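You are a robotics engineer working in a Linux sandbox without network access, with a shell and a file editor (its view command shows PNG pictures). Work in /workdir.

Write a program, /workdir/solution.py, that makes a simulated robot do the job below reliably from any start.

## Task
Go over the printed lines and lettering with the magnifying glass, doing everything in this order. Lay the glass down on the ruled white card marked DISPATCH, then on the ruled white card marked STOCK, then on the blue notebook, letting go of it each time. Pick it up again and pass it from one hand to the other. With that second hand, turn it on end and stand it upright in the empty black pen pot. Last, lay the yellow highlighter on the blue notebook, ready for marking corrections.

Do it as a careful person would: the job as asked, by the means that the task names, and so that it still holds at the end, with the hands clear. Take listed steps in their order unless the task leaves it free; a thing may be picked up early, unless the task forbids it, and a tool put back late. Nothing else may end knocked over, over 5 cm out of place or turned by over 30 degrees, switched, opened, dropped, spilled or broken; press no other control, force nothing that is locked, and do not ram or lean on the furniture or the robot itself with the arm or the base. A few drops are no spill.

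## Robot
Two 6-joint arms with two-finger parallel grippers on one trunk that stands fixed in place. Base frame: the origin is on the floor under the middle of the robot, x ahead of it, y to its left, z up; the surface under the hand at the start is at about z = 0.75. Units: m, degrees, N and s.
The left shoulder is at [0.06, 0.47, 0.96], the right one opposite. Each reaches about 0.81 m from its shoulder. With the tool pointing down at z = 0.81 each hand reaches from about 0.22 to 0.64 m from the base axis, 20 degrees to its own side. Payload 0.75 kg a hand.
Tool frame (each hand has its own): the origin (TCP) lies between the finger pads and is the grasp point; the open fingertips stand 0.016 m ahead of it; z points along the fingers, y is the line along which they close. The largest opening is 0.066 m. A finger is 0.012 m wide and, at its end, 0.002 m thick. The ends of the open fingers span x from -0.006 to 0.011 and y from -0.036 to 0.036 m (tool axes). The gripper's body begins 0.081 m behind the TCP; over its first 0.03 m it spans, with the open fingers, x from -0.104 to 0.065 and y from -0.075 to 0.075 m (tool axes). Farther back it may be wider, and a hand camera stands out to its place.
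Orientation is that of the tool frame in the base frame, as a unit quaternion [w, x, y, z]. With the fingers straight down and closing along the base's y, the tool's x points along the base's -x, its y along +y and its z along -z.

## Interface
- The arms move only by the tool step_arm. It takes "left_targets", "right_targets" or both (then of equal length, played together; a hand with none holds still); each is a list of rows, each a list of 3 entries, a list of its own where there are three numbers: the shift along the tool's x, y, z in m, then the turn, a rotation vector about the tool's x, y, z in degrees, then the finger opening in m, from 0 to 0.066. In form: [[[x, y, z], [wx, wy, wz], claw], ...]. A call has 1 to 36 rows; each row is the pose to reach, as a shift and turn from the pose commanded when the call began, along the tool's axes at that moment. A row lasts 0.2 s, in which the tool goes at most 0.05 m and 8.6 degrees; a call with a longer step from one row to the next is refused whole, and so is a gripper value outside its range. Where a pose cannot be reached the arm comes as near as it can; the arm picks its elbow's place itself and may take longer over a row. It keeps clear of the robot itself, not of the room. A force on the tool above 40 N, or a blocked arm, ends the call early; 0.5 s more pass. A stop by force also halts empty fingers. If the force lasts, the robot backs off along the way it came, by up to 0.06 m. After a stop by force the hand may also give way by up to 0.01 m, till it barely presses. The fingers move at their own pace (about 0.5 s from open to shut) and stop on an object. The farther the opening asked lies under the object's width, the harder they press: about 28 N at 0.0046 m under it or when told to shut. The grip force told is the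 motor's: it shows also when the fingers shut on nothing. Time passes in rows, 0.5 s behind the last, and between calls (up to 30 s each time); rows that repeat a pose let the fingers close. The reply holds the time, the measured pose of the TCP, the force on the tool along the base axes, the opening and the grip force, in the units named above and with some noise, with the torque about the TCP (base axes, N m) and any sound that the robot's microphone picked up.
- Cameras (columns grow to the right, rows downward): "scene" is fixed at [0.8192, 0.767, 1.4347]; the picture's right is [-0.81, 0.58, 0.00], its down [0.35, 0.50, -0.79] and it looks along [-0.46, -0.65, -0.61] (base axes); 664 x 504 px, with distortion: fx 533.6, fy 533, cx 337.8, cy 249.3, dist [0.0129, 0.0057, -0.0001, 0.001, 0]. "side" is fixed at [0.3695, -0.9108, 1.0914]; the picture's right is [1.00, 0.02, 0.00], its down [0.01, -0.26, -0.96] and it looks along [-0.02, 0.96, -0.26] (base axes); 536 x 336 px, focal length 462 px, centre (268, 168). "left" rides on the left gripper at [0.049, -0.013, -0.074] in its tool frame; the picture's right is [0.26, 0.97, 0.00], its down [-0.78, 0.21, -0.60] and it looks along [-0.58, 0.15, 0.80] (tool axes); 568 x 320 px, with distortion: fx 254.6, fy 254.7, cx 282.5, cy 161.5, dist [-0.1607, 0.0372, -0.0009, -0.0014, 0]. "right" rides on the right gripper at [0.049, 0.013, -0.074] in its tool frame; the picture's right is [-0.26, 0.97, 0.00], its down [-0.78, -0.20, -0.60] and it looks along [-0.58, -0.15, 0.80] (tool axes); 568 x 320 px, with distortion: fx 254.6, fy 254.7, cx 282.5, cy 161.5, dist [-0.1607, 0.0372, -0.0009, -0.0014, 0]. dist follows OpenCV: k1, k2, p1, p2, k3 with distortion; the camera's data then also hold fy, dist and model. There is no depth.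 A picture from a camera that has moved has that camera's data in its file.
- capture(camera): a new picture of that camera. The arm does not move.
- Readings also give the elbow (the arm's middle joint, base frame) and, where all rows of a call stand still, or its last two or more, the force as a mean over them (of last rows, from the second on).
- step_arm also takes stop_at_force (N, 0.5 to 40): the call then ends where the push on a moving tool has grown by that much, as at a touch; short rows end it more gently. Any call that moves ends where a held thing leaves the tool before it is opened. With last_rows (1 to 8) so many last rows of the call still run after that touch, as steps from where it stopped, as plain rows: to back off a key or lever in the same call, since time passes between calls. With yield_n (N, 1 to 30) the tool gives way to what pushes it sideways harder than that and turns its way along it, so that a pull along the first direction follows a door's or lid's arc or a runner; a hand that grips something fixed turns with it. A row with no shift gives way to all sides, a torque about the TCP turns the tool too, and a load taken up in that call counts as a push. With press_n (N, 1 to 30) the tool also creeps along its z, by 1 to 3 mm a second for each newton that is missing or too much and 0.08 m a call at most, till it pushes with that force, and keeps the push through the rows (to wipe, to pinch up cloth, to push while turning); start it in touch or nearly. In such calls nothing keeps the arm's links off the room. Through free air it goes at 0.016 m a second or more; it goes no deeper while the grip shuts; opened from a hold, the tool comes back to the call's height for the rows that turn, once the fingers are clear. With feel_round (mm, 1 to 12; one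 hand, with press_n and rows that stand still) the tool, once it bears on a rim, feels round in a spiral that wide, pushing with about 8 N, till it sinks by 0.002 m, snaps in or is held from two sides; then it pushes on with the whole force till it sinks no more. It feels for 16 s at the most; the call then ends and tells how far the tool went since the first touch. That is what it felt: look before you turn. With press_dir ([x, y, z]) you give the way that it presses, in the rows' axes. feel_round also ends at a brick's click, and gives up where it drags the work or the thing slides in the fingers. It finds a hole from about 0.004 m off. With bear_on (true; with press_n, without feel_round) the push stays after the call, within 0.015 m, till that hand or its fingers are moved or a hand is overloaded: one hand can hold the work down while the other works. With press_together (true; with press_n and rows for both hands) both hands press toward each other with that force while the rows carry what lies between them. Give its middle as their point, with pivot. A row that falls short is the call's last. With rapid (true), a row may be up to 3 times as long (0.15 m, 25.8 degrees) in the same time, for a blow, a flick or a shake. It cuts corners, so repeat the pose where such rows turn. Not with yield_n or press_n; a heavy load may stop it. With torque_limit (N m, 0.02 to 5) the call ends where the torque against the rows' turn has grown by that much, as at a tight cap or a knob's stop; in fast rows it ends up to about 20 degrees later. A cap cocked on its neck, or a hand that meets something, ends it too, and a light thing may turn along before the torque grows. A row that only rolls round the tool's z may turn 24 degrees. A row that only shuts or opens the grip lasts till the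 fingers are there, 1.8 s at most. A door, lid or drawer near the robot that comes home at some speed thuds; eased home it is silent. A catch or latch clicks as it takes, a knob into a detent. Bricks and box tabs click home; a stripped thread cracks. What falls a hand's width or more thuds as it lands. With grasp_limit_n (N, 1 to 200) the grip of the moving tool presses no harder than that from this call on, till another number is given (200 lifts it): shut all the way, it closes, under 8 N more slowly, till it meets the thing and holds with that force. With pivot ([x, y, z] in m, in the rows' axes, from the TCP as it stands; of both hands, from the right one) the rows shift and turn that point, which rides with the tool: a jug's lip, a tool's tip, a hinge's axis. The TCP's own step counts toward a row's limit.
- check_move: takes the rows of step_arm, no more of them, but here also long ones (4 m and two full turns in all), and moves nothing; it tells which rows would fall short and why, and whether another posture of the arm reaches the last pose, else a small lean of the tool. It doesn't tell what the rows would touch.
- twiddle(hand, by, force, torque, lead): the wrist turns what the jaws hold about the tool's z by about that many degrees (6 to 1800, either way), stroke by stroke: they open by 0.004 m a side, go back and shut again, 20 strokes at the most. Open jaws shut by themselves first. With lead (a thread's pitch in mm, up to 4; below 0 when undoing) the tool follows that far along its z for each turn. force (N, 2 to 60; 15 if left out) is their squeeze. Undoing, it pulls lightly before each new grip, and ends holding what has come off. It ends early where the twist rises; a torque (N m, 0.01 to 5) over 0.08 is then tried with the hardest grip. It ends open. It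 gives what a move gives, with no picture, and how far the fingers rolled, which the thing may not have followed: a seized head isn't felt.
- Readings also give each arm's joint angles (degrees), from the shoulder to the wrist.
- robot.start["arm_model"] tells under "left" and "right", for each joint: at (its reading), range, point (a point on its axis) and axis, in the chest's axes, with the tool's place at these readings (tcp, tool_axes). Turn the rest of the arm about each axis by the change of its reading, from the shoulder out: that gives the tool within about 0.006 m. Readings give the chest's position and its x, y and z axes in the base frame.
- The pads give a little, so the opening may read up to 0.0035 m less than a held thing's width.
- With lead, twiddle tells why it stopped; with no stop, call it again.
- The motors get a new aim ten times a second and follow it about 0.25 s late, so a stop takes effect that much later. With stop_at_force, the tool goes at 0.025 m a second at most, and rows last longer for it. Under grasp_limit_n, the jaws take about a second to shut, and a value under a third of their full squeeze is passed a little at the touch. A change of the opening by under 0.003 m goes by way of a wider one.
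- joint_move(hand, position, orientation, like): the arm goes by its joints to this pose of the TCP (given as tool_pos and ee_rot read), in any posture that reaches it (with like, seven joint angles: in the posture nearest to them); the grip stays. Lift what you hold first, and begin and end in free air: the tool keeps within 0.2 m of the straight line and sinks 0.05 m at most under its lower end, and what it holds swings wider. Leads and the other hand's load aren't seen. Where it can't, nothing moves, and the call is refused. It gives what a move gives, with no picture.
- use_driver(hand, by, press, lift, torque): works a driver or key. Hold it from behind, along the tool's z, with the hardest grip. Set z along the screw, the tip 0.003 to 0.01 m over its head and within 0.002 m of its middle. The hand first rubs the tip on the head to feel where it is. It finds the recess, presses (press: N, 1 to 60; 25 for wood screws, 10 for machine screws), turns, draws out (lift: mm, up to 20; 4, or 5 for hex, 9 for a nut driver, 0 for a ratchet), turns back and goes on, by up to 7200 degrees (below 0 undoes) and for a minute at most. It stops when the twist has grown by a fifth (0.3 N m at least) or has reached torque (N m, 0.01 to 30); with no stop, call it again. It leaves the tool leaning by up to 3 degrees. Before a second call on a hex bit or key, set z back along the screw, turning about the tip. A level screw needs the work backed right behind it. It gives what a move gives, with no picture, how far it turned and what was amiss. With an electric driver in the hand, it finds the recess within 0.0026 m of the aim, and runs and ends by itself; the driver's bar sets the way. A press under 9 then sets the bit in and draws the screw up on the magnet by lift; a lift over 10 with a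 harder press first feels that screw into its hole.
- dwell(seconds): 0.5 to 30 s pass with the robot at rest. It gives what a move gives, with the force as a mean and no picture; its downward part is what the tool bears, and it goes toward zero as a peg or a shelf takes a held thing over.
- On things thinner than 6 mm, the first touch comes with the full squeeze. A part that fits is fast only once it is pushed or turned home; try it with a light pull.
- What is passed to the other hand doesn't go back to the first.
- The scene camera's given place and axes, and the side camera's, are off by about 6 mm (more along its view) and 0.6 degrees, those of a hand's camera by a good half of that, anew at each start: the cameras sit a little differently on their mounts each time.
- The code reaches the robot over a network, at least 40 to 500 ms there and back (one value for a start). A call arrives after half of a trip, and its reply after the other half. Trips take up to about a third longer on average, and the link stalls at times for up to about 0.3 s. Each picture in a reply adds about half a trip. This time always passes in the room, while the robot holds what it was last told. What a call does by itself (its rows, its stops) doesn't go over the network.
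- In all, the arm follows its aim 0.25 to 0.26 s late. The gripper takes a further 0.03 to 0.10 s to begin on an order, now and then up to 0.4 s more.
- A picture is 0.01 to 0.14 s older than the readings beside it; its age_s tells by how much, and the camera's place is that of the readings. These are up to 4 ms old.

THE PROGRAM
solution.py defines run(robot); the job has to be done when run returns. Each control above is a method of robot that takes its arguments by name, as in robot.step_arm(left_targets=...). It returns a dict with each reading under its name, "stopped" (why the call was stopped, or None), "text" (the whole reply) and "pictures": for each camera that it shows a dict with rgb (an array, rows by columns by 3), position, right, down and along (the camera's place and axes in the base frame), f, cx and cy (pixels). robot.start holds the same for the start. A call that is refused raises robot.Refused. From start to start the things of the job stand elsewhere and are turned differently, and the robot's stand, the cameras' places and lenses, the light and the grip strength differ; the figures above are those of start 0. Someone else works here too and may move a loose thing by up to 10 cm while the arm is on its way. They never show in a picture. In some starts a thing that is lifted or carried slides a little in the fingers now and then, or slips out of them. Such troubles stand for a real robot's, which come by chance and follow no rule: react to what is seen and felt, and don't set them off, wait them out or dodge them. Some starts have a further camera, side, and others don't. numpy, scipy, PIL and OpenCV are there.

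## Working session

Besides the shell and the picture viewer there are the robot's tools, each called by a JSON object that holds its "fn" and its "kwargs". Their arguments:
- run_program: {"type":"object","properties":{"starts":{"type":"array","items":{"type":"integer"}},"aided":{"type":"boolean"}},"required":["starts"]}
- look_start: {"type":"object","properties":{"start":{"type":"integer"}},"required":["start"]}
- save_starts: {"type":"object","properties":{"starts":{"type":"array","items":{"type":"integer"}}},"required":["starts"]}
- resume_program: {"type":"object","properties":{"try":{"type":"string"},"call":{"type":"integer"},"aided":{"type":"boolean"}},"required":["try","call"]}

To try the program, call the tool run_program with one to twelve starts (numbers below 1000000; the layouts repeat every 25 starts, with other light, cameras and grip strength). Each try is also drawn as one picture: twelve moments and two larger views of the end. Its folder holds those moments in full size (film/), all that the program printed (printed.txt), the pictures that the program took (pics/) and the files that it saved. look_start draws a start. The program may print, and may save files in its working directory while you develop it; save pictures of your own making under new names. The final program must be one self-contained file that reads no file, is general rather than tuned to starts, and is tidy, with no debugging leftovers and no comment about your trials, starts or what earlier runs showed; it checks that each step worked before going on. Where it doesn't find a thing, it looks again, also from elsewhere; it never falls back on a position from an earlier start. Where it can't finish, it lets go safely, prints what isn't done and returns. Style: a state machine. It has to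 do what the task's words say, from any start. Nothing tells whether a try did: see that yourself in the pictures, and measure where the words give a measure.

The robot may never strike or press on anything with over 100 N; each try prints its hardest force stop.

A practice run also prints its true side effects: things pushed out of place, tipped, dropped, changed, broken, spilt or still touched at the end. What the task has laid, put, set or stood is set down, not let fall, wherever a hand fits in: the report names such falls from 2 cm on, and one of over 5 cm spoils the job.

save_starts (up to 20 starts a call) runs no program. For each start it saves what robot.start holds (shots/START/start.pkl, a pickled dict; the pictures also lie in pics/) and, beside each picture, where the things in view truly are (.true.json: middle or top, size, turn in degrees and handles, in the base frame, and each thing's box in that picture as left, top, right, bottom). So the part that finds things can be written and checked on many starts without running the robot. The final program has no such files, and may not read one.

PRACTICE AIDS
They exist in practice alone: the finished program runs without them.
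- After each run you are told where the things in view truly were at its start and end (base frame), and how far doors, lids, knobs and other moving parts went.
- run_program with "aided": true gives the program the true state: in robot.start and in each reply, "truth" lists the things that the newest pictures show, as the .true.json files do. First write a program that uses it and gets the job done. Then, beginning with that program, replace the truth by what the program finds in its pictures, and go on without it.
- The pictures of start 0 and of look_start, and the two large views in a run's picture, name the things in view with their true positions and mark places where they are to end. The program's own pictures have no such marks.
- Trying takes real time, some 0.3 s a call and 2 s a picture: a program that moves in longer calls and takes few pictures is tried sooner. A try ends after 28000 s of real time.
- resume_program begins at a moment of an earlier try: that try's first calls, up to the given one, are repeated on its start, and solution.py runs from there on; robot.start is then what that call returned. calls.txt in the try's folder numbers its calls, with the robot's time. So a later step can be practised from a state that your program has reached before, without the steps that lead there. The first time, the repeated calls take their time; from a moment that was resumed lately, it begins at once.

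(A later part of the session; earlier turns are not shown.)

```bash
cd /workdir; cat parts/45_shape.py parts/50_desk.py
```

```text
# ---------------------------------------------------------------------------------------------------- shapes

# A cut through a tube: its two half axes and a roundness from 0 (a box) to 1 (an ellipse).  With outward, only the
# outline on that side counts; with face, it shows only to a camera on that side.
Section = namedtuple("Section", "middle tangent wide high roundness outward face", defaults=(1.0, (0, 0, 0), (0, 0, 0)))


def hoop(centre, radius, wide, high, roundness, count=32, face=(0, 0, 0)):
    angles = (np.arange(count) + 0.5) * 2 * math.pi / count
    return [Section(centre + radius * out, np.cross((0, 0, 1), out), wide * out, (0, 0, high), roundness, face=face)
            for out in np.c_[np.cos(angles), np.sin(angles), 0 * angles]]


def rod(xs, wides, highs):
    return [Section((x, 0, 0), (1, 0, 0), (0, wide, 0), (0, 0, high)) for x, wide, high in zip(xs, wides, highs)]


def rod_end(x, depth, high, ys):
    return [Section((x - depth, y, 0), (0, 1, 0), (depth, 0, 0), (0, 0, high), outward=(depth, 0, 0)) for y in ys]


def nudged(frame, nudges, pivot):
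    """The frame shifted along and turned about its own axes, by each row of nudges."""
    steps = np.tile(np.eye(4), (len(nudges), 1, 1))
    steps[:, :3, :3] = Rotation.from_rotvec(nudges[:, 3:]).as_matrix()
    steps[:, :3, 3] = nudges[:, :3] + pivot - steps[:, :3, :3] @ pivot
    return frame @ steps


Fit = namedtuple("Fit", "frame evidence quality seen")


class Shape:
    """A thing made of tubes, which is found by how well the edges in pictures follow its outline."""

    def __init__(self, sections):
        self.middle, self.tangent, self.wide, self.high, self.roundness, self.outward, self.face = (
            np.array(column, np.float32) for column in zip(*sections))

    def outline(self, view, frames):
        """Pixels of both outlines of each section, their direction as a doubled angle, and which of them count."""
        local = (inverse(view.frame) @ frames).astype(np.float32)
        turned = local[:, :3, :3].transpose(0, 2, 1)
        sight = self.middle + (turned @ local[:, :3, 3:])[:, None, :, 0]
        normal = np.cross(self.tangent, sight)
        shares = unit(np.dstack([(normal * self.wide).sum(2), (normal * self.high).sum(2)]))
        shares = np.sign(shares) * np.abs(shares) ** self.roundness[:, None]
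        bulge = shares[..., :1] * self.wide + shares[..., 1:] * self.high
        points = np.hstack([sight + bulge, sight - bulge]) @ turned
        x, y, _ = np.moveaxis(normal @ turned, 2, 0)
        direction = np.dstack([x * x - y * y, 2 * x * y]) / (x * x + y * y + 1e-12)[..., None]
        side, shows = (bulge * self.outward).sum(2), (sight * self.face).sum(2) <= 0
        pixels = view.distort(np.clip(points[..., :2] / np.maximum(points[..., 2:], 1e-3), -3, 3))
        return pixels, np.hstack([direction, direction]), np.hstack([shows & (side >= 0), shows & (side <= 0)])

    def match(self, views, frames, tolerance, steep=-1.0):
        """For each frame, the summed agreement with the pictures' edges, and the number of outline points in view.

        A camera counts only where the sine of its elevation is above steep.
        """
        agreement, seen = np.zeros((2, len(frames)))
        for view in views:
            sight = frames[:, :3, 3] - view.eye
            depth = sight @ view.frame[:3, 2]
            middle = view.pixels(frames[:, :3, 3]) - view.lens[:2, 2]
            reach = view.lens[:2, 2] + 0.1 * view.lens[0, 0] / np.maximum(depth, 0.02)[:, None]
            inside = np.flatnonzero((depth > 0) & (np.abs(middle) < reach).all(1) & (-unit(sight)[:, 2] >= steep))
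            for chunk in np.array_split(inside, len(inside) // 1000 + 1) if len(inside) else ():
                pixels, direction, counts = self.outline(view, frames[chunk])
                grain = view.sample(view.grain(tolerance * view.lens[0, 0] / np.median(depth[inside])), pixels)
                agreement[chunk] += ((grain[..., :2] * direction).sum(2) * counts).sum(1)
                seen[chunk] += (grain[..., 2] * counts).sum(1)
        return agreement, seen

    def rank(self, views, frames, tolerance, steep=-1.0):
        agreement, seen = self.match(views, frames, tolerance, steep)
        return agreement - 0.05 * seen

    def judge(self, views, frame):
        agreement, seen = (value[0] for value in self.match(views, frame[None], 0.0006))
        return Fit(frame, agreement - 0.1 * seen, agreement / (seen + 10), seen)

    def refine(self, views, frame, spreads, pivot=(0, 0, 0)):
        """The best fit near a frame; spreads tells how far it may be off along and about each of its own axes."""
        spreads, pivot = np.array(spreads, float), np.array(pivot, float)
        scales = np.array([1, 1, 1, 0.04, 0.08, 0.08]) * spreads
        random = np.random.default_rng(0)
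        best, scatter = np.zeros(6), np.eye(6)
        for count in (900, 400, 300, 200, 200, 200, 200):
            tolerance = np.clip(0.4 * np.sqrt(np.diag(scatter) @ scales ** 2 / 3), 0.0006, 0.004)
            tries = np.vstack([best, random.multivariate_normal(best, scatter, count) * (spreads > 0)])
            scores = self.rank(views, nudged(frame, tries * spreads, pivot), tolerance)
            order = np.argsort(0.15 * (tries ** 2).sum(1) - scores)[:16]
            best = tries[order[:4]].mean(0)
            scatter = np.cov(tries[order].T) + 0.12 * scatter
        return self.judge(views, nudged(frame, (best * spreads)[None], pivot)[0])


def ring_wall(at):
    return hoop((at, 0, 0), RING_RADIUS - 0.0023, 0.0022, 0.0062, 0.4, 26)


def glass_parts():
    faces = [section for side in (1, -1)
             for section in hoop((RING_AT, 0, side * 0.0062), RING_RADIUS - 0.0025, 0.0018, 0.0001, 0.3, 22, (0, 0, side))]
    xs = np.linspace(-0.082, 0.008, 20)
    wides = np.interp(xs, (-0.083, -0.065, -0.045, -0.02, 0.0), (0.0115, 0.0124, 0.0115, 0.0088, 0.0078))
    handle = rod(xs, wides, np.interp(xs, (-0.06, 0), (0.0083, 0.0064)))
    return ring_wall(RING_AT) + faces, handle + rod_end(-GLASS_HALF, -0.011, 0.008, (-0.002, 0.002))


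def marker_parts():
    xs = np.linspace(-0.45, 0.45, 20) * MARKER_LENGTH
    ends = [section for side in (1, -1)
            for section in rod_end(side * MARKER_LENGTH / 2, side * 0.002, 0.007, np.linspace(-0.004, 0.004, 5))]
    return (rod(xs, [MARKER_RADIUS] * len(xs), [MARKER_RADIUS] * len(xs)) + ends,)


def pot_parts():
    return (hoop((0, 0, POT_HEIGHT - 0.0035), POT_RADIUS - 0.001, 0.0015, 0.0033, 0.6),
            hoop((0, 0, 0.005), POT_RADIUS - 0.001, 0.001, 0.005, 0.4))


SECTIONS = {"glass": glass_parts(), "marker": marker_parts(), "pot": pot_parts()}
PARTS = {name: [Shape(part) for part in parts] for name, parts in SECTIONS.items()}
SHAPES = {name: Shape(sum(parts, [])) for name, parts in SECTIONS.items()}
RING = Shape(ring_wall(0.0))


# ---------------------------------------------------------------------------------------------------- the desk

AXIS_HEIGHTS = {"glass": GLASS_HEIGHT, "marker": MARKER_RADIUS, "pot": 0.0}
FOOTPRINTS = {**Calibration.SIZES, "marker": (MARKER_LENGTH, 2 * MARKER_RADIUS)}
SPREADS = {"glass": (0.004, 0.004, 0.002, 0, 0.02, 0.05), "marker": (0.005, 0.004, 0.001, 0, 0, 0.08),
           "pot": (0.004, 0.004, 0.001, 0, 0, 0)}
STEEP = 0.45                            # seen more flatly than this, any level edge looks like a ring
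GOOD_FIT = 0.3


def covers(frame, size, points):
    """Which of the points lie over a rectangle."""
    return (np.abs((points[..., :2] - frame[:2, 3]) @ frame[:2, :2]) < np.array(size) / 2).all(-1)


def alike(a, b):
    """Whether two sightings agree, so that the thing has not been moved between them."""
    distance, angle = gap(a, b)
    return distance < 0.015 and angle < 0.2


def mosaic(views, images, points):
    """The mean of the views' images at the points, and where any of them looks down on these."""
    total, count = np.zeros((2, *points.shape[:2]))
    for view, image in zip(views, images):
        values, seen = view.look(image, points)
        seen &= unit(view.eye - points)[..., 2] > STEEP
        total += values * seen
        count += seen
    return total / np.maximum(count, 1), count > 0


def upright(spin, foot, lean=(0, 0, 0)):
    """The glass standing on the end of its handle; lean is a turn about that end."""
    rotation = turn(lean) @ turn_z(spin) @ np.array([[0, -1, 0], [0, 0, -1], [1, 0, 0.0]])
    return pose(rotation, foot + GLASS_HALF * rotation[:, 0])


class Desk:
    """What is known of the things on the desk, and how they are found in pictures."""

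    def __init__(self, robot, arms, calibration):
        self.robot, self.arms, self.calibration = robot, arms, calibration
        self.frames = {}
        self.glass_in_pot = False
        self.sheet = Sheet(DESK, 0.004)
        self.clutter = np.zeros(self.sheet.xy.shape[:2], bool)
        self.clutter_room = self.room_map(self.clutter)

    @property
    def table(self):
        return self.calibration.table

    def frame(self, name):
        return self.calibration.frame(name) if name in Calibration.SIZES else self.frames.get(name)

    def look(self, camera, landmarks=True):
        """A new picture; with landmarks, the cards and the notebook are looked for in it."""
        view = View(camera, self.robot.capture(camera=camera)["pictures"][camera], self.arms)
        (self.calibration.learn if landmarks else self.calibration.place)(view)
        return view

    def surface(self, points):
        """The height of what a thing would lie on at these places."""
        book = self.frame("notebook")
        return self.table + BOOK_HEIGHT * (0 if book is None else covers(book, BOOK_SIZE, points))

    def laid(self, name, x, y, yaw):
        return lying(x, y, yaw, self.surface(np.array((x, y))) + AXIS_HEIGHTS[name])

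    # What is in the way.

    def map_clutter(self, views):
        """Whatever covers the desk's wood, other than the things of the job."""
        wood, seen = mosaic(views, [np.clip((view.yellowness() - 0.12) / 0.15, 0, 1) for view in views],
                            self.sheet.at(self.table))
        count, labels, stats, _ = cv2.connectedComponentsWithStats((wood > 0.5).astype(np.uint8))
        top = np.zeros(wood.shape, np.uint8)
        if count > 1:
            cells = np.argwhere(labels == 1 + np.argmax(stats[1:, cv2.CC_STAT_AREA]))
            cv2.fillConvexPoly(top, cv2.convexHull(cells[:, ::-1].astype(np.int32)), 1)
        clutter = (top > 0) & seen & (wood < 0.3)
        for name in self.calibration.known:
            clutter &= ~covers(self.frame(name), np.add(FOOTPRINTS[name], 0.012), self.sheet.xy)
        if "pot" in self.frames:
            clutter &= np.linalg.norm(self.sheet.xy - self.frames["pot"][:2, 3], axis=2) > POT_RADIUS + 0.01
        self.clutter = cv2.morphologyEx(clutter.astype(np.uint8), cv2.MORPH_OPEN, np.ones((4, 4), np.uint8)) > 0
        self.clutter_room = self.room_map(self.clutter)

    def room_map(self, taken):
        return np.minimum(cv2.distanceTransform((~taken).astype(np.uint8), cv2.DIST_L2, 3) * self.sheet.step, 1.0)

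    def free_room(self, *ignored):
        """A map of the distance to the clutter and to the flat things of the job."""
        taken = self.clutter.copy()
        for name, size in FOOTPRINTS.items():
            if name not in ignored and self.frame(name) is not None:
                taken |= covers(self.frame(name), size, self.sheet.xy)
        return self.room_map(taken)

    # Things that lie or stand on the desk.

    @staticmethod
    def sweep(shape, views, sheet, z, count):
        """The best places on a sheet for a round shape at that height."""
        frames = np.tile(np.eye(4), (sheet.xy[..., 0].size, 1, 1))
        frames[:, :3, 3] = sheet.at(z).reshape(-1, 3)
        scores = shape.rank(views, frames, 0.5 * sheet.step, STEEP).reshape(sheet.xy.shape[:2])
        return [sheet.xy[cell] for cell in peaks(sheet, scores, count, 0.025) if scores[cell] > 1]

    def guess_pot(self, views, bounds):
        return [lying(x, y, 0, self.table) for x, y in self.sweep(SHAPES["pot"], views, Sheet(bounds, 0.006), self.table, 3)]

    def guess_glass(self, views, bounds):
        """First the ring, then the way in which the handle points."""
        sheet, guesses = Sheet(bounds, 0.004), []
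        for ring in self.sweep(RING, views, sheet, self.surface(sheet.xy) + GLASS_HEIGHT, 10):
            if not self.under_pot(ring):
                frames = np.array([self.laid("glass", *ring - RING_AT * turn_z(yaw)[:2, 0], yaw)
                                   for yaw in np.radians(np.arange(0, 360, 3))])
                scores = SHAPES["glass"].rank(views, frames, 0.002, STEEP)
                guesses.append((scores.max(), frames[scores.argmax()]))
        return [frame for _, frame in sorted(guesses, key=lambda item: -item[0])[:3]]

    def guess_marker(self, views, bounds):
        sheet = Sheet(bounds, 0.004)
        colour, seen = mosaic(views, [np.clip((view.yellowness() - 0.25) / 0.45, 0, 1) for view in views],
                              sheet.at(self.surface(sheet.xy) + MARKER_RADIUS))
        return [self.laid("marker", x, y, yaw)
                for score, x, y, yaw in match_rectangles(sheet, colour, seen, FOOTPRINTS["marker"], 4, 0.008) if score > 0.1]

    def under_pot(self, place):
        return "pot" in self.frames and np.linalg.norm(place[:2] - self.frames["pot"][:2, 3]) < 1.5 * POT_RADIUS

    @staticmethod
    def yellow_edge(views, frame):
        """How much yellower each half of the highlighter is than the desk on all its four sides."""
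        zones = [grid(side * np.linspace(0.01, 0.045, 8), (-0.003, 0, 0.003), (0,)) for side in (1, -1)]
        zones += [grid(np.linspace(-0.04, 0.04, 8), side * np.array((0.018, 0.021, 0.024)), (0,)) for side in (1, -1)]
        zones += [grid(side * np.linspace(0.071, 0.085, 8), (-0.003, 0, 0.003), (0,)) for side in (1, -1)]
        colour, seen = mosaic(views, [view.yellowness() for view in views], apply(frame, np.array(zones)))
        means = np.where(seen.any(1), (colour * seen).sum(1) / np.maximum(seen.sum(1), 1), np.nan)
        return np.fmin(*means[:2]) - np.fmax.reduce(means[2:], initial=0.0)

    def credible(self, name, views, fit):
        """A thing needs to show all its parts, unless it is where it was last seen."""
        if fit.quality < GOOD_FIT or fit.evidence < (10 if name == "marker" else 20):
            return False
        if name == "marker":
            return self.yellow_edge(views, fit.frame) > 0.08
        if name == "glass" and self.under_pot(apply(fit.frame, (RING_AT, 0, 0))):
            return False
        if name in self.frames and alike(fit.frame, self.frames[name]):
            return True
        return all(part.quality > 0.22 and part.seen > 22 for part in (part.judge(views, fit.frame) for part in PARTS[name]))

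    def find(self, name, views, radius=None):
        """The frame of the pot, the glass or the highlighter, or None; with a radius, only near where it last was."""
        last, bounds = self.frames.get(name), DESK
        if radius:
            bounds = np.repeat(last[:2, 3], 2) + (-radius, radius, -radius, radius)
        guess = {"pot": self.guess_pot, "glass": self.guess_glass, "marker": self.guess_marker}[name]
        guesses = guess(views, bounds) + ([] if last is None else [last])
        fits = [SHAPES[name].refine(views, frame, SPREADS[name]) for frame in guesses]
        fits = [fit for fit in fits if self.credible(name, views, fit)]
        if not fits:
            return None
        frame = max(fits, key=lambda fit: fit.evidence).frame
        if name == "marker" and last is not None and frame[:3, 0] @ last[:3, 0] < 0:
            frame = frame @ pose(turn_z(math.pi))
        self.frames[name] = frame
        return frame

    # The glass in a hand and in the pot.

    @staticmethod
    def best_fit(views, frames, spreads, pivot):
        scores = SHAPES["glass"].rank(views, frames, 0.003)
        fits = [SHAPES["glass"].refine(views, frames[index], spreads, pivot) for index in np.argsort(-scores)[:16:5]]
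        return max(fits, key=lambda fit: fit.evidence)

    def find_held(self, arm, views):
        """The frame of the glass in a hand, or None: it may have slid, or swung about the line between the pads."""
        pivot, closing = inverse(arm.load.frame)[:3, 3], np.abs(arm.load.frame[1, :3])
        nudges = np.array([(slide, 0, 0, *swing * closing) for slide in np.linspace(-0.016, 0.016, 9)
                           for swing in np.linspace(-0.7, 0.7, 41)])
        fit = self.best_fit(views, nudged(arm.tool @ arm.load.frame, nudges, pivot),
                            (0.005, 0.005, 0.005, *(0.025 + 0.04 * closing)), pivot)
        if fit.quality < GOOD_FIT - 0.05 or fit.evidence < 15:
            return None
        arm.load = arm.load._replace(frame=squared(inverse(arm.tool) @ fit.frame))
        return fit.frame

    def find_in_pot(self, views):
        """The frame of the glass if it stands in the pot, where it leans on the rim, or None."""
        floor = self.frames["pot"][:3, 3] + (0, 0, POT_FLOOR)
        frames = [upright(spin, floor - aside * turn_z(way)[:, 0], lean * turn_z(way)[:, 1])
                  for lean, aside in ((0.1, -0.015), (0.25, 0.0), (0.42, 0.016))
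                  for way in np.radians(np.arange(0, 360, 10)) for spin in np.radians(np.arange(0, 180, 15))]
        fit = self.best_fit(views, np.array(frames), (0.003, 0.005, 0.005, 0.15, 0.05, 0.05), (-GLASS_HALF, 0, 0))
        ring = PARTS["glass"][0].judge(views, fit.frame)
        return fit.frame if ring.quality > GOOD_FIT and ring.evidence > 15 else None
```

```bash
cd /workdir; cat parts/60_plan.py
```

```text
# ---------------------------------------------------------------------------------------------------- planning

GRIP_OPENING = 0.05
TIP_CLEARANCE = 0.003                   # between the fingertips and what a gripped thing lies on
HOVER = 0.07
NECK_GRIP = -0.006                      # where on its axis the glass is carried: near its centre of gravity
RIM_GRIP = GLASS_HALF - 0.014           # where the second hand takes the ring
CLUTTER_HEIGHT = 0.065                  # how tall the other things on the desk are taken to be
HEADINGS = np.radians(np.arange(-180, 180, 15))
OUT_OF_THE_QUESTION = 1e3
STAND_OFF = pose(position=(0.025, 0, -0.075))           # from the second hand's grip to where it sees the whole ring

FINGER_POINTS = np.vstack([grid((0,), (-0.035, 0.035), (FINGERTIP,)), grid((-0.015, 0.015), (-0.052, 0.052), (-0.03,))])
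PALM_POINTS = np.vstack([grid((-0.02, 0.02), (-0.07, -0.035, 0.035, 0.07), (-0.075,)),
                         grid((0.045, 0.068), (-0.025, 0.025), (-0.078, -0.11)),
                         grid((-0.104, -0.06), (-0.025, 0.025), (-0.10,)),
                         grid((-0.035, 0.035), (-0.035, 0.035), (-0.13, -0.17))])
HAND_POINTS = np.vstack([FINGER_POINTS, PALM_POINTS])
ROUND = np.array([(math.cos(angle), math.sin(angle), 0) for angle in np.arange(8) * math.pi / 4])
OUTLINES = {"glass": np.vstack([grid(np.linspace(-GLASS_HALF, 0, 4), (-0.01, 0.01), (0,)),
                                (RING_AT, 0, 0) + RING_RADIUS * ROUND]),
            "marker": grid(np.linspace(-0.5, 0.5, 5) * MARKER_LENGTH, (-MARKER_RADIUS, MARKER_RADIUS), (0,))}

Grip = namedtuple("Grip", "side tool cost")             # the tool in the frame of the lying thing
Pass = namedtuple("Pass", "glass taker")                # where the glass changes hands; the second hand in its frame
Stance = namedtuple("Stance", "cost bend glass")        # the glass on the pot's floor, and the wrist that puts it there


def top_grip(name, side, at, flipped, lean, cost=0.0):
    """Fingers astride a lying thing, at that place on its axis."""
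    depth = (FINGERTIP + TIP_CLEARANCE - AXIS_HEIGHTS[name]) / math.cos(math.radians(lean))
    tool = backed(pose(pointing(math.pi * flipped, math.radians(lean)), (at, 0, 0)), depth)
    return Grip(side, tool, cost + (lean / 30) ** 2 + (0.6 if flipped and name == "glass" else 0))


def carrying_grips(name):
    usual, at = ("left", NECK_GRIP) if name == "glass" else ("right", 0.0)
    return [top_grip(name, side, at, flipped, lean, 0.0 if side == usual else 3.0)
            for side in ("left", "right") for flipped in (0, 1) for lean in (-30, -15, 0, 12, 24, 36)]


def passing_grips():
    return [top_grip("glass", "right", NECK_GRIP, 0, lean, 1.0 * (lean < 0)) for lean in (-12, 0, 15, 28)]


def standing_grips():
    """Grips on the neck with which the second hand can stand the glass in the pot by itself."""
    return [top_grip("glass", "left", 0.002, 0, -30), top_grip("glass", "left", 0.002, 1, 30)]


def shortfall(value, plenty):
    return max(0.0, 1 - value / plenty) ** 2


def nearest(points, others):
    return np.linalg.norm(points[:, None] - others, axis=2).min()


class Planner:
    """Chooses grips, places and paths that the arms reach with ease and with room to spare."""

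    def __init__(self, arms, desk):
        self.arms, self.desk = arms, desk
        self.tried = []                 # placements that did not work out

    def room(self, points):
        """Least distance to the robot's stand and to the pot, with the glass if it stands in it."""
        shelf = np.hypot(*np.maximum(points[:, ::2] - (SHELF_FRONT - 0.025, SHELF_TOP - 0.01), 0).T).min()
        return min(shelf, self.room_from_pot(points))

    def room_from_pot(self, points):
        pot = self.desk.frame("pot")
        if pot is None:
            return 1.0
        radius, height = (0.07, 2 * GLASS_HALF + 0.005) if self.desk.glass_in_pot else (POT_RADIUS, POT_HEIGHT)
        beside = np.linalg.norm(points[:, :2] - pot[:2, 3], axis=1) - radius
        return np.hypot(np.maximum(beside, 0), np.maximum(points[:, 2] - pot[2, 3] - height, 0)).min()

    def room_from_clutter(self, points):
        beside = self.desk.sheet.read(self.desk.clutter_room, points)
        return np.hypot(beside, np.maximum(points[:, 2] - self.desk.table - CLUTTER_HEIGHT, 0)).min()

    @staticmethod
    def body(arm, q, hand=HAND_POINTS):
        elbow, wrist, tool = arm.kin.chain(q + arm.calibration.offsets(arm.side))
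        return np.vstack([apply(tool, hand), np.linspace(wrist, elbow, 6) - (0, 0, 0.035)])

    def strain(self, arm, tool, bend=1, lift=0.0, fingers=True):
        """How awkward a pose is, together with the same pose lifted; the fingers may be left out of account."""
        worst, postures = 0.0, []
        for height in {0.0, lift}:
            q, spare = arm.posture(raised(tool, height), bend)
            margin, kink = arm.kin.margin(q), bend * q[4]
            if spare < 0.004 or margin < 0.07 or kink < 0.25:
                return OUT_OF_THE_QUESTION
            points = self.body(arm, q)
            bulk = points[len(FINGER_POINTS):]
            room = self.room(points if fingers else bulk)
            postures.append(q)
            if room < 0.008 or bulk[:, 2].min() < self.desk.table + 0.012 or np.abs(q - postures[0]).max() > 1.0:
                return OUT_OF_THE_QUESTION
            worst = max(worst, 3 * (shortfall(spare, 0.04) + shortfall(margin, 0.35) + shortfall(kink, 0.7))
                        + 8 * shortfall(room, 0.06) + 4 * shortfall(self.room_from_clutter(bulk), 0.025))
        return worst

    def placements(self, name, target):
        """Ways for a thing to lie on a card, the notebook or any free part of the desk, each with its cost."""
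        if target == "desk":
            centres = [(lying(x, y, 0, self.desk.table), 0.0) for x in (0.34, 0.41) for y in (-0.26, -0.06, 0.04, 0.14, 0.24)]
        else:
            centres = [(self.desk.frame(target), 0.0)]
        if target == "notebook":
            centres += [(shifted(centres[0][0], (-0.01, side * 0.018, 0)), 1.5) for side in (1, -1)]
        free, result = self.desk.free_room(name, target), []
        for (centre, cost), yaw in itertools.product(centres, HEADINGS[::2 if target == "desk" else 1]):
            frame = lying(*centre[:2, 3], yaw, centre[2, 3] + AXIS_HEIGHTS[name])
            if name == "glass" and target != "notebook":
                frame = frame @ pose(position=(-0.008, 0, 0))
            outline = apply(frame, OUTLINES[name])
            room, elbow_room = self.room_from_pot(outline), self.desk.sheet.read(free, outline).min()
            if room > 0.012 and (elbow_room > 0.005 or target != "desk"):
                askew = math.sin(yaw - yaw_of(centre)) ** 2 if target != "desk" else 0.0
                result.append((frame, cost + 0.5 * askew + 5 * shortfall(room, 0.05) + 12 * shortfall(elbow_room, 0.02)
                               + 4 * sum(apart(frame, other) < 0.03 and gap(frame, other)[1] < 0.4 for other in self.tried)))
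        return result

    def effort(self, grip, frame):
        return self.strain(self.arms[grip.side], frame @ grip.tool, lift=HOVER)

    def worth(self, name, stops, last_grips):
        """The placements at the first stop, each with the cost of all that is to follow from there."""
        placements = self.placements(name, stops[0])
        onward = self.prospects(name, stops[1:], last_grips)
        return [(frame, cost + min([30.0] + [tail + self.effort(grip, frame) for grip, tail in onward]))
                for frame, cost in placements]

    def prospects(self, name, stops, last_grips):
        """The grips that get a thing to the first stop, each with the cost of all that is to follow."""
        if not stops:
            return [(grip, grip.cost) for grip in last_grips]
        placements = self.worth(name, stops, last_grips)
        costs = [(grip, grip.cost + self.placement(grip, placements)[0]) for grip in carrying_grips(name)]
        return [(grip, cost) for grip, cost in costs if cost < OUT_OF_THE_QUESTION]

    def placement(self, grip, placements, near=None):
        """The best of the placements for a grip, and its cost; near is a posture not to be left without need."""
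        best = (OUT_OF_THE_QUESTION, None)
        for frame, cost in sorted(placements, key=lambda item: item[1]):
            if cost >= best[0]:
                break
            cost += self.effort(grip, frame)
            if near is not None:
                cost += 0.15 * np.abs(self.arms[grip.side].posture(frame @ grip.tool)[0] - near).max()
            best = min(best, (cost, frame), key=lambda item: item[0])
        return best

    def grip(self, name, frame, stops, last_grips, sides):
        """The grip to take now, looking ahead over all the stops; None if there is none."""
        costs = [(tail + self.effort(grip, frame), grip) for grip, tail in self.prospects(name, stops, last_grips)
                 if grip.side in sides]
        cost, grip = min(costs, key=lambda item: item[0], default=(OUT_OF_THE_QUESTION, None))
        return grip if cost < OUT_OF_THE_QUESTION else None

    def resting(self, arm):
        """Tool pose and wrist bend that set the load down on a free spot, as flat as the grip allows; or None."""
        placements = sorted(self.placements(arm.load.name, "desk"), key=lambda item: item[1])
        end = pose(position=(-GLASS_HALF, 0, 0))
        for pitch, (frame, _), face, bend in itertools.product((0, 0.4, 0.6, 0.9), placements, (0, math.pi), (1, -1)):
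            tool = frame @ end @ pose(turn_y(-pitch) @ turn((face, 0, 0))) @ inverse(arm.load.frame @ end)
            if self.strain(arm, tool, bend, HOVER) < 10:
                return tool, bend
        return None

    def standing(self, held, near=None):
        """The best way for the left hand to stand the glass in the pot; a far pot is reached by leaning the glass."""
        arm, floor = self.arms["left"], self.desk.frame("pot")[:3, 3] + (0, 0, POT_FLOOR)
        outward, across, _ = turn_z(arm.kin.bearing(floor)).T
        options = []
        for spin, bend, lean in itertools.product(HEADINGS, (1, -1), (0.0, 0.22)):
            glass = upright(spin, floor + 0.045 * lean * outward, -lean * across)
            cost = self.strain(arm, glass @ inverse(held), bend, POT_HEIGHT + 0.02, fingers=False) + 12 * lean
            if near is not None:
                cost += 0.3 * np.abs(arm.posture(glass @ inverse(held), bend)[0] - near).max()
            options.append(Stance(cost, bend, glass))
        return min(options, key=lambda option: option.cost)

    def passing(self, held):
        """Where the right hand is to hold the glass out, level, and how the left is to take it by the ring."""
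        left, right = self.arms["left"], self.arms["right"]
        best = (OUT_OF_THE_QUESTION, None)
        for slant in np.radians((0, 20, 40, 55, 70)):
            taker = inverse(upright(0, np.zeros(3))) @ pose(pointing(0, slant), (0, 0, GLASS_HALF + RIM_GRIP))
            standing = self.standing(inverse(taker)).cost + 1.5 * slant ** 2
            for face in (0, math.pi):
                grip = pose(turn((face, 0, 0))) @ taker
                crowding = 20 * shortfall(nearest(apply(grip, HAND_POINTS), apply(inverse(held), HAND_POINTS)), 0.05)
                for x, y, yaw in itertools.product((0.36, 0.42), (-0.10, -0.04, 0.02), HEADINGS):
                    if standing + crowding >= best[0]:
                        break
                    glass = lying(x, y, yaw, self.desk.table + 0.17)
                    cost = standing + crowding + self.strain(right, glass @ inverse(held)) + 3 * math.hypot(x - 0.38, y + 0.04)
                    if cost < best[0]:
                        cost += max(self.strain(left, glass @ grip @ step, -1) for step in (np.eye(4), STAND_OFF))
                        cost += 0.3 * abs(left.posture(glass @ grip, -1)[0][3])
                        best = min(best, (cost, Pass(glass, grip)), key=lambda item: item[0])
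        return best[1]

    def vantage(self, arm, point, distance, unlike=()):
        """Cost and posture for a good look at a point, from another side than the camera places in unlike."""
        options = []
        for heading, lean, ahead in itertools.product(HEADINGS[::2], (-0.4, -0.2, 0, 0.2, 0.45), (0.48, 0.62)):
            rotation = pointing(heading, lean)
            eye = point - distance * rotation @ (-math.sin(ahead), 0, math.cos(ahead))
            tool = pose(rotation, eye - rotation @ (0.049, 0, -0.074))
            if tool[2, 3] < self.desk.table + HOVER + 0.02:
                continue
            q = arm.posture(tool)[0]
            sight = np.linspace(point, eye, 8)[1:]
            cost = (self.strain(arm, tool) + 2 * (lean + ahead) ** 2
                    + 0.25 * np.abs(q - arm.reading).max()
                    + sum(3 * shortfall(np.linalg.norm(eye - other), 0.8 * distance) for other in unlike)
                    + (3 * shortfall(self.room(sight), 0.05) if self.room(point[None]) > 0 else 0))
            options.append((cost, q))
        return min(options, key=lambda item: item[0])

    def outlook(self, arm, point, unlike=()):
        """A posture from which to watch a point, as near as the other arm allows, and not from the places in unlike."""
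        other = self.arms["left" if arm.side == "right" else "right"]
        obstacle = self.body(other, other.reading)
        options = []
        for x, y, lean in itertools.product((0.34, 0.42, 0.50), (-0.22, -0.14, -0.06, 0.02, 0.10), (0.3, 0.55)):
            heading = math.atan2(point[1] - y, point[0] - x)
            tool = pose(pointing(heading, lean), (x, y, self.desk.table + 0.22))
            q = arm.posture(tool)[0]
            room = nearest(self.body(arm, q), obstacle)
            distance = math.hypot(point[0] - x, point[1] - y)
            options.append((self.strain(arm, tool) + 50 * shortfall(room, 0.16) + 5 * abs(distance - 0.25)
                            + abs(math.atan2(distance + 0.08, 0.17) - lean - 0.55)
                            + sum(3 * shortfall(np.linalg.norm(tool[:3, 3] - place), 0.2) for place in unlike), q))
        return min(options, key=lambda item: item[0])[1]

    def path_room(self, arm, postures):
        """Least room along straight lines through the postures, less what is lacking at their two ends."""
        other = self.arms["left" if arm.side == "right" else "right"]
        obstacle = self.body(other, other.reading)
        hand = np.vstack([HAND_POINTS, apply(arm.load.frame, OUTLINES[arm.load.name])]) if arm.load else HAND_POINTS
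        rooms = []
        for q in np.vstack([np.linspace(a, b, 20) for a, b in zip(postures, postures[1:])]):
            points = self.body(arm, q, hand)
            rooms.append((self.room(points), points[:, 2].min() - self.desk.table - 0.015,
                          self.room_from_clutter(points) + 0.005, nearest(points, obstacle) - 0.03))
        rooms = np.array(rooms)
        return (rooms.min(0) - np.minimum(0.035, rooms[[0, -1]].min(0) - 0.004)).min()

    def route(self, arm, goal):
        """Postures that lead to the goal: straight there if that is free, else higher up and farther from the stand."""
        def lifted(q, height, forward):
            tool, bend = arm.kin.forward(q), 1 if q[4] >= 0 else -1
            tool = shifted(tool, (forward, 0, max(0.0, self.desk.table + height - tool[2, 3])))
            return arm.kin.solve(within_reach(arm.kin, tool, bend), bend)[0]

        routes = [[arm.reading, goal]]
        for height, forward in ((0.12, 0), (0.16, 0), (0.21, 0), (0.21, 0.05), (0.27, 0), (0.33, 0), (0.33, 0.06)):
            if self.path_room(arm, routes[-1]) > 0:
                return routes[-1][1:]
            vias = [lifted(q, height, forward) for q in (arm.reading, goal)]
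            routes.append([arm.reading, *[via for via, end in zip(vias, (arm.reading, goal))
                                          if arm.kin.margin(via) > 0.02 and np.abs(via - end).max() < 1.5], goal])
        return max(routes, key=lambda route: self.path_room(arm, route))[1:]
```

```bash
cd /workdir; cat parts/20_view.py parts/30_calib.py
```

```text
# ---------------------------------------------------------------------------------------------------- pictures

def finger_corners(opening):
    """Corners of a wedge round each finger, in the tool frame."""
    levels = ((0.017, (-0.007, 0.012), (0.0, 0.004)), (-0.03, (-0.017, 0.018), (0.001, 0.03)),
              (-0.055, (-0.022, 0.023), (0.002, 0.05)))
    return [np.array([(x, side * (opening / 2 + y), z) for z, xs, ys in levels for x in xs for y in ys])
            for side in (1, -1)]


def link_corners(a, b, radius):
    cube = grid((-radius, radius), (-radius, radius), (-radius, radius))
    return np.vstack([a + cube, b + cube])


def arm_hulls(arm):
    """Convex lumps that together cover an arm."""
    elbow, wrist, tool = arm.kin.chain(arm.joints)
    parts = finger_corners(arm.opening) + [grid((-0.04, 0.04), (-0.08, 0.08), (-0.125, -0.06)),
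                                           grid((-0.115, -0.03), (-0.03, 0.03), (-0.14, -0.06))]
    return [apply(tool, part) for part in parts] + [
        link_corners(apply(tool, (0, 0, -0.13)), wrist, 0.033), link_corners(wrist, elbow, 0.033),
        link_corners(elbow, arm.kin.shoulder, 0.033)]


SHELF_HULL = grid((-0.15, SHELF_FRONT), (-0.6, 0.6), (0.82, 0.87))


class Sheet:
    """A level raster over part of the desk: rows run along x, columns along y."""

    def __init__(self, bounds, step):
        self.step = step
        self.origin = np.array([bounds[0], bounds[2]])
        self.xy = np.stack(np.meshgrid(np.arange(bounds[0], bounds[1], step), np.arange(bounds[2], bounds[3], step),
                                       indexing="ij"), -1)

    def at(self, z):
        return np.dstack([self.xy, np.broadcast_to(z, self.xy.shape[:2])])

    def read(self, raster, points):
        cells = np.rint((points[..., :2] - self.origin) / self.step).astype(int)
        return raster[np.clip(cells[..., 0], 0, raster.shape[0] - 1), np.clip(cells[..., 1], 0, raster.shape[1] - 1)]

    def stencil(self, radius, yaw=0.0):
        """Coordinates along and across the yaw, for the cells of a square kernel."""
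        n = int(radius / self.step) + 1
        x, y = np.mgrid[-n:n + 1, -n:n + 1] * self.step
        return x * math.cos(yaw) + y * math.sin(yaw), y * math.cos(yaw) - x * math.sin(yaw)


def correlate(raster, kernel):
    return cv2.filter2D(raster.astype(np.float32), -1, kernel.astype(np.float32), borderType=cv2.BORDER_CONSTANT)


def peaks(sheet, score, count, spacing):
    """The cells of the best scores, at least that far from each other."""
    score = score.copy()
    for _ in range(count):
        cell = np.unravel_index(np.argmax(score), score.shape)
        yield cell
        score[np.linalg.norm(sheet.xy - sheet.xy[cell], axis=-1) < spacing] = -np.inf


class View:
    """One picture, with the camera's place and a mask of what the robot itself hides."""

    def __init__(self, camera, picture, arms):
        self.camera = camera
        self.rgb = np.asarray(picture["rgb"], np.float32)
        axes = np.array([picture["right"], picture["down"], picture["along"]], float).T
        self.frame = self.given = squared(pose(axes, picture["position"]))
        self.lens = np.array([[picture["f"], 0, picture["cx"]],
                              [0, picture.get("fy", picture["f"]), picture["cy"]], [0, 0, 1.0]])
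        self.dist = np.array(picture.get("dist", np.zeros(5)), float)
        self.arm = arms.get(camera)
        self.reading = self.arm.reading.copy() if self.arm else None
        self.fingers = []
        if self.arm:
            to_camera = inverse(self.given) @ self.arm.kin.forward(self.reading)
            self.fingers = [apply(to_camera, part) for part in finger_corners(self.arm.opening)]
        self.hulls = [SHELF_HULL] + [hull for arm in arms.values() if arm is not self.arm for hull in arm_hulls(arm)]
        self.clear = None
        self.grains = {}
        self.landmarks, self.unread = set(), []

    def settle(self, frame, mount):
        """Take the calibrated place of the camera, and redraw the mask."""
        self.frame = frame
        hidden = np.zeros(self.rgb.shape[:2], np.uint8)
        for hull in ([apply(inverse(mount), part) for part in self.fingers]
                     + [apply(inverse(frame), hull) for hull in self.hulls]):
            if hull[:, 2].max() < 0.02:
                continue
            flat = (hull[:, :2] / np.maximum(hull[:, 2:], 0.005)).astype(np.float32)
            rim = cv2.convexHull(flat)[:, 0]
            rim = np.concatenate([np.linspace(a, b, 40) for a, b in zip(rim, np.roll(rim, -1, 0))])
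            rim /= np.maximum(1.0, np.linalg.norm(rim, axis=1, keepdims=True) / 2.0)
            cv2.fillPoly(hidden, [self.distort(rim).round().astype(np.int32)], 1)
        hidden[:2] = hidden[-2:] = hidden[:, :2] = hidden[:, -2:] = 1
        self.clear = 1.0 - cv2.dilate(hidden, np.ones((5, 5), np.uint8)).astype(np.float32)
        self.grains = {}

    @property
    def eye(self):
        return self.frame[:3, 3]

    def distort(self, flat):
        x, y = flat[..., 0], flat[..., 1]
        k1, k2, p1, p2, k3 = self.dist
        r2 = x * x + y * y
        gain = 1 + r2 * (k1 + r2 * (k2 + r2 * k3))
        return np.stack([self.lens[0, 0] * (x * gain + 2 * p1 * x * y + p2 * (r2 + 2 * x * x)) + self.lens[0, 2],
                         self.lens[1, 1] * (y * gain + p1 * (r2 + 2 * y * y) + 2 * p2 * x * y) + self.lens[1, 2]], -1)

    def pixels(self, points):
        local = (points - self.eye) @ self.frame[:3, :3]
        return self.distort(np.clip(local[..., :2] / np.maximum(local[..., 2:], 1e-3), -3, 3))

    def rays(self, pixels):
        """Directions in the camera's frame."""
        flat = cv2.undistortPointsIter(np.array(pixels, float).reshape(-1, 1, 2), self.lens, self.dist, None, None,
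                                       (cv2.TERM_CRITERIA_COUNT, 30, 0))[:, 0]
        return np.c_[flat, np.ones(len(flat))]

    def sample(self, image, pixels):
        pixels = pixels.astype(np.float32)
        return cv2.remap(image, pixels[..., 0], pixels[..., 1], cv2.INTER_LINEAR, borderMode=cv2.BORDER_CONSTANT)

    def look(self, image, points):
        """The image's values at a 2-D array of points, and which of them are in plain view."""
        pixels = self.pixels(points)
        return self.sample(image, pixels), self.sample(self.clear, pixels) > 0.99

    def sees(self, points):
        return float(self.look(self.clear, np.reshape(points, (1, -1, 3)))[1].mean())

    def grain(self, blur):
        """The edges' direction as a doubled angle, of length near 1 on any clear edge, beside the mask."""
        level = int(np.clip(round(2 * math.log2(blur / 0.7)), 0, 7))
        if not self.grains:
            image = cv2.GaussianBlur(np.sqrt(self.rgb + 8), (0, 0), 0.8)
            x, y = (cv2.Sobel(image, cv2.CV_32F, *order) for order in ((1, 0), (0, 1)))
            strength = (x * x + y * y).sum(2)
            noise = np.percentile(strength[self.clear > 0], 30) if self.clear.any() else 1.0
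            scale = self.clear / (cv2.dilate(strength, np.ones((3, 3), np.uint8)) + 8 * noise + 0.1)
            self.grains[0] = np.dstack([(x * x - y * y).sum(2) * scale, 2 * (x * y).sum(2) * scale, self.clear])
        if level not in self.grains:
            sigma = 0.7 * 2 ** (level / 2)
            self.grains[level] = cv2.GaussianBlur(self.grains[0], (0, 0), sigma)
            self.grains[level][..., :2] *= math.hypot(1, sigma / 2)
        return self.grains[level]

    def whiteness(self):
        """Near 1 on white card and near 0 on wood, the dark board and coloured things."""
        low = self.rgb.min(2)
        smooth = cv2.GaussianBlur(low, (0, 0), 2)
        nearby = cv2.blur(cv2.dilate(smooth, np.ones((51, 51), np.uint8)), (31, 31))
        return low / np.maximum(nearby, max(0.6 * smooth.max(), 70.0))

    def blueness(self):
        r, _, b = np.moveaxis(self.rgb, 2, 0)
        return np.maximum(b - 1.15 * r, 0) / 50

    def yellowness(self):
        r, g, b = np.moveaxis(self.rgb, 2, 0)
        return (np.minimum(r, 1.15 * g) - b) / (r + 30)


# ---------------------------------------------------------------------------------------------------- flat things

def rectangle_points(frame, size, count=7):
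    return apply(frame, grid(np.linspace(-0.5, 0.5, count) * size[0], np.linspace(-0.5, 0.5, count) * size[1], (0,)))


def match_rectangles(sheet, colour, seen, size, count, border=0.016):
    """Rectangles of that size which have the colour while their surroundings have not: (score, x, y, yaw)."""
    yaws = np.radians(np.arange(0, 180, 7.5))
    scores = []
    for yaw in yaws:
        u, v = sheet.stencil(math.hypot(*size) / 2 + 1.5 * border, yaw)
        outside = np.maximum(np.abs(u) - size[0] / 2, np.abs(v) - size[1] / 2)
        inner, outer = outside < -0.001, (outside > 0.003) & (outside < 0.003 + border)
        scores.append(correlate((colour - 0.3) * seen, inner / inner.sum()) / 0.7
                      - correlate(colour * seen, outer / outer.sum()))
    best, which = np.max(scores, 0), np.argmax(scores, 0)
    return [(float(best[cell]), *sheet.xy[cell], yaws[which[cell]])
            for cell in peaks(sheet, best, count, 0.9 * size[1] + 0.01)]


Edge = namedtuple("Edge", "rays normal half pixel")


def trace_edges(view, image, frame, size, reach, step):
    """The straight stretches of a bright rectangle's outline near the given frame, two points for each side."""
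    image = cv2.GaussianBlur(image, (0, 0), 0.6)
    offsets = np.arange(-reach, reach, 0.0003)
    edges = []
    for normal in np.array([(1.0, 0, 0), (0, 1.0, 0), (-1.0, 0, 0), (0, -1.0, 0)]):
        tangent = np.cross((0, 0, 1), normal)
        half, length = abs(normal[:2] @ size) / 2, abs(tangent[:2] @ size)
        along = np.linspace(-0.43, 0.43, 28) * length
        values, seen = view.look(image, apply(frame, along[:, None, None] * tangent + (half + offsets)[:, None] * normal))
        ends = view.pixels(apply(frame, half * normal + np.array([0 * normal, 0.001 * normal, 0.001 * tangent])))
        (ax, ay), (bx, by) = ends[1] - ends[0], unit(ends[2] - ends[0])
        pixel = 0.001 / max(abs(ax * by - ay * bx), 0.05)
        gap = int(np.clip(1.5 * pixel / 0.0003, 2, len(offsets) // 4))
        drop = (values[:, :-2 * gap] - values[:, 2 * gap:]) * (seen[:, :-2 * gap] & seen[:, 2 * gap:])
        weight = np.maximum(drop - 0.6 * drop.max(1, keepdims=True), 0) + 1e-9
        weight *= np.abs(np.arange(drop.shape[1]) - drop.argmax(1)[:, None]) <= 2 * gap
        across = weight @ offsets[gap:-gap] / weight.sum(1)
        good = (drop.max(1) > step) & (np.abs(across) < reach - 1.5 * gap * 0.0003)
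        along, across = along[good], across[good]
        lines = [np.abs(across - across[i] - slope * (along - along[i])) < max(0.5 * pixel, 0.0003)
                 for i, j in itertools.combinations(range(len(along)), 2) if j - i >= 5
                 for slope in [(across[j] - across[i]) / (along[j] - along[i])] if abs(slope) < 0.16]
        on_line = max(lines, key=np.sum, default=np.zeros(0, bool))
        if on_line.sum() < 10:
            continue
        along, line = along[on_line], np.polyfit(along[on_line], across[on_line], 1)
        at = along.mean() + along.std() * np.array([-1.0, 1.0])
        points = apply(frame, at[:, None] * tangent + (half + np.polyval(line, at))[:, None] * normal)
        edges.append(Edge(view.rays(view.pixels(points)), normal[:2], half, pixel))
    return edges


def cornered(edges):
    """Whether the edges pin a rectangle down in both directions."""
    return any(abs(a.normal @ b.normal) < 0.5 for a, b in itertools.combinations(edges, 2))


def edge_errors(edges, camera, place, z):
    """How many pixels the traced edges lie outside those of a rectangle at place (x, y, yaw)."""
    errors = []
    for edge in edges:
        rays = edge.rays @ camera[:3, :3].T
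        points = camera[:2, 3] + rays[:, :2] * (z - camera[2, 3]) / rays[:, 2:]
        errors.append(((points - place[:2]) @ turn_z(place[2])[:2, :2] @ edge.normal - edge.half) / edge.pixel)
    return np.concatenate(errors)


def read_card(view, frame):
    """'dispatch' or 'stock' by the length of the printed word, or None if it can't be made out."""
    u, v = np.meshgrid(np.arange(-0.058, 0.0585, 0.001), np.arange(-0.034, 0.0345, 0.001), indexing="ij")
    grey, seen = view.look(view.rgb.mean(2), apply(frame, np.dstack([u, v, 0 * u])))
    paper = cv2.blur(cv2.morphologyEx(grey, cv2.MORPH_CLOSE, np.ones((21, 21), np.uint8)), (9, 9))
    ink = 1 - grey / np.maximum(paper, 1)
    bands = [(side * v > 0.013) & (side * v < 0.029) for side in (1, -1)]
    word, blank = sorted(bands, key=lambda band: -ink[band].mean())
    if not seen[word].all() or (seen & (grey < 0.5 * np.median(grey[seen])) & (np.abs(v) < 0.008)).mean() > 0.004:
        return None
    ground = ink[blank & seen].mean() if (blank & seen).any() else 0.03
    middle = ink[word & (np.abs(u) < 0.028)].mean() - ground
    ends = [(ink[word & (np.abs(side * u - 0.0405) < 0.0035)].mean() - ground) / max(middle, 0.01) for side in (1, -1)]
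    if middle < 0.05:
        return None
    return "dispatch" if min(ends) > 0.5 else "stock" if max(ends) < 0.25 else None


# ---------------------------------------------------------------------------------------------------- calibration

class Calibration:
    """A Kalman filter over the joints' offsets, the cameras' mounts and the places of the cards and the notebook.

    For each camera it holds the mount's turn and shift, how far its blur widens bright things, and for a hand's
    camera the offsets of the six joints.
    """

    SIZES = {"dispatch": CARD_SIZE, "stock": CARD_SIZE, "notebook": BOOK_SIZE}
    TOPS = {"dispatch": 0.0003, "stock": 0.0003, "notebook": BOOK_HEIGHT}
    UNKNOWN_PLACE = (0.05, 0.05, 0.3)

    def __init__(self):
        hand = [0.006] * 3 + [0.003] * 3 + [0.3] + [0.012, 0.008, 0.008, 0.045, 0.045, 0.045]
        spreads = {"left": hand, "right": hand, "scene": [0.01] * 3 + [0.008] * 3 + [0.3], "table": [0.002],
                   "jitter": [0.0006] * 3 + [0.0003] * 3, **{name: self.UNKNOWN_PLACE for name in self.SIZES}}
        ends = np.cumsum([len(spread) for spread in spreads.values()])
        self.slots = {name: np.arange(end - len(spread), end) for (name, spread), end in zip(spreads.items(), ends)}
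        self.spreads = spreads
        self.mean = np.zeros(ends[-1])
        self.cov = np.diag(np.concatenate(list(spreads.values())) ** 2)
        self.known = set()

    @property
    def table(self):
        return TABLE + self.mean[self.slots["table"][0]]

    def offsets(self, side):
        return self.mean[self.slots[side][7:]]

    def doubt(self, camera):
        """Roughly how far the camera's idea of a place on the desk may still be off."""
        slots = self.slots[camera]
        angles = np.sqrt(np.diag(self.cov))[slots[10:12] if camera != "scene" else slots[:3]]
        return float(angles.max()) * (0.5 if camera != "scene" else 2.0)

    def frame(self, name):
        return lying(*self.mean[self.slots[name]], self.table + self.TOPS[name]) if name in self.known else None

    def mount(self, camera, state):
        values = state[self.slots[camera]]
        return pose(turn(values[:3]), values[3:6])

    def camera_frame(self, view, state):
        frame = view.given @ self.mount(view.camera, state)
        if view.arm:
            kin, offsets = view.arm.kin, state[self.slots[view.camera][7:]]
            frame = kin.forward(view.reading + offsets) @ inverse(kin.forward(view.reading)) @ frame
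        return frame

    def place(self, view):
        view.settle(self.camera_frame(view, self.mean), self.mount(view.camera, self.mean))

    def forgetting(self, name, value):
        """Mean and covariance with all that was known of one entry thrown away."""
        mean, cov, slots = self.mean.copy(), self.cov.copy(), self.slots[name]
        mean[slots] = value
        cov[slots, :] = cov[:, slots] = 0
        cov[slots, slots] = np.square(self.spreads[name])
        return mean, cov

    def weigh(self, view, name, edges, mean, cov):
        """The filter's update with one rectangle's edges, and how surprising they were."""
        def errors(state):
            camera = self.camera_frame(view, state) @ self.mount("jitter", state)
            z = TABLE + state[self.slots["table"][0]] + self.TOPS[name]
            return edge_errors(edges, camera, state[self.slots[name]], z) - state[self.slots[view.camera][6]]

        active = np.concatenate([self.slots[key] for key in (view.camera, "table", "jitter", name)])
        noise = np.repeat([0.2 ** 2 + ((0.0008 if name == "notebook" else 0.00015) / edge.pixel) ** 2
                           for edge in edges], 2)
        state = mean
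        for _ in range(3):
            now = errors(state)
            slopes = np.zeros((len(now), len(mean)))
            for index in active:
                slopes[:, index] = (errors(state + 1e-5 * (np.arange(len(mean)) == index)) - now) / 1e-5
            surprise = slopes @ (state - mean) - now
            trust = np.linalg.inv(slopes @ cov @ slopes.T + np.diag(noise))
            gain = cov @ slopes.T @ trust
            state = mean + gain @ surprise
        cov = cov - gain @ slopes @ cov
        return state, (cov + cov.T) / 2, float(surprise @ trust @ surprise)

    def loosen(self, name):
        """A thing that is touched may shift a little."""
        if name in self.known:
            self.cov[self.slots[name], self.slots[name]] += np.square((0.005, 0.005, 0.04))

    def absorb(self, view, name, guess, edges):
        """Learn from a sighting, of which one edge may be false; a rectangle that is elsewhere has been moved."""
        options = []
        for kept in [edges] + [edges[:index] + edges[index + 1:] for index in range(len(edges))]:
            penalty = 14 * (len(edges) - len(kept))
            if options and min(option[0] for option in options) < penalty:
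                break
            priors = []
            if name in self.known and cornered(kept):
                priors.append((0, self.mean, self.cov))
            if len(kept) >= 3:
                priors.append((25 * (name in self.known), *self.forgetting(name, guess)))
            for odds, mean, cov in priors:
                mean, cov, surprise = self.weigh(view, name, kept, mean, cov)
                if surprise < (14 if odds or name not in self.known else 32):
                    options.append((surprise + odds + penalty, mean, cov))
        if options:
            _, self.mean, self.cov = min(options, key=lambda option: option[0])
            self.known.add(name)
        return bool(options)

    def learn(self, view):
        """Find the cards and the notebook in a picture, learn from them, and note in the view which were seen."""
        self.mean, self.cov = self.forgetting("jitter", 0)
        self.place(view)
        sheet = Sheet(DESK, 0.004)
        images = {"stock": view.whiteness(), "notebook": view.blueness()}
        found = []
        for kind, low, high, count in (("stock", 0.55, 0.8, 4), ("notebook", 0.15, 0.45, 1)):
            z = self.table + self.TOPS[kind]
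            colour, seen = view.look(np.clip((images[kind] - low) / (high - low), 0, 1), sheet.at(z))
            found += [(score, kind, lying(x, y, yaw, z))
                      for score, x, y, yaw in match_rectangles(sheet, colour, seen, self.SIZES[kind], count) if score > 0.25]
        found += [(0.0, name if name == "notebook" else "stock", self.frame(name)) for name in sorted(self.known)]
        for score, kind, frame in sorted(found, key=lambda item: -item[0]):
            frame, edges = self.outline(view, images[kind], frame, kind)
            name = kind if kind == "notebook" else self.which_card(view, frame, edges)
            if name is None and score and cornered(edges):
                view.unread.append((score, frame))
            if name is None or name in view.landmarks or not cornered(edges):
                continue
            if name in self.known and abs(wrapped(yaw_of(frame) - yaw_of(self.frame(name)))) > math.pi / 2:
                frame = frame @ pose(turn_z(math.pi))
                edges = [edge._replace(normal=-edge.normal) for edge in edges]
            if self.absorb(view, name, (*frame[:2, 3], yaw_of(frame)), edges):
                view.landmarks.add(name)
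        self.place(view)

    def outline(self, view, image, frame, kind):
        """Shift a roughly matched rectangle onto its edges."""
        place, z = np.array([*frame[:2, 3], yaw_of(frame)]), frame[2, 3]
        edges = []
        for reach in (0.02, 0.011):
            edges = trace_edges(view, image, lying(*place, z), np.array(self.SIZES[kind]), reach, 0.17)
            if not edges:
                break
            now = edge_errors(edges, view.frame, place, z)
            slopes = np.array([edge_errors(edges, view.frame, place + nudge, z) - now for nudge in 1e-5 * np.eye(3)]).T / 1e-5
            place = place - np.linalg.solve(slopes.T @ slopes + np.diag([1e3, 1e3, 10.0]), slopes.T @ now)
        return lying(*place, z), edges

    def which_card(self, view, frame, edges):
        """By its place if a card was known to lie there, else by its lettering."""
        distance, nearest = min(((apart(frame, self.frame(name)), name) for name in ("dispatch", "stock")
                                 if name in self.known), default=(1.0, None))
        if distance < 0.012 + 2 * self.doubt(view.camera):
            return nearest
        return read_card(view, frame) if len(edges) >= 3 else None
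```

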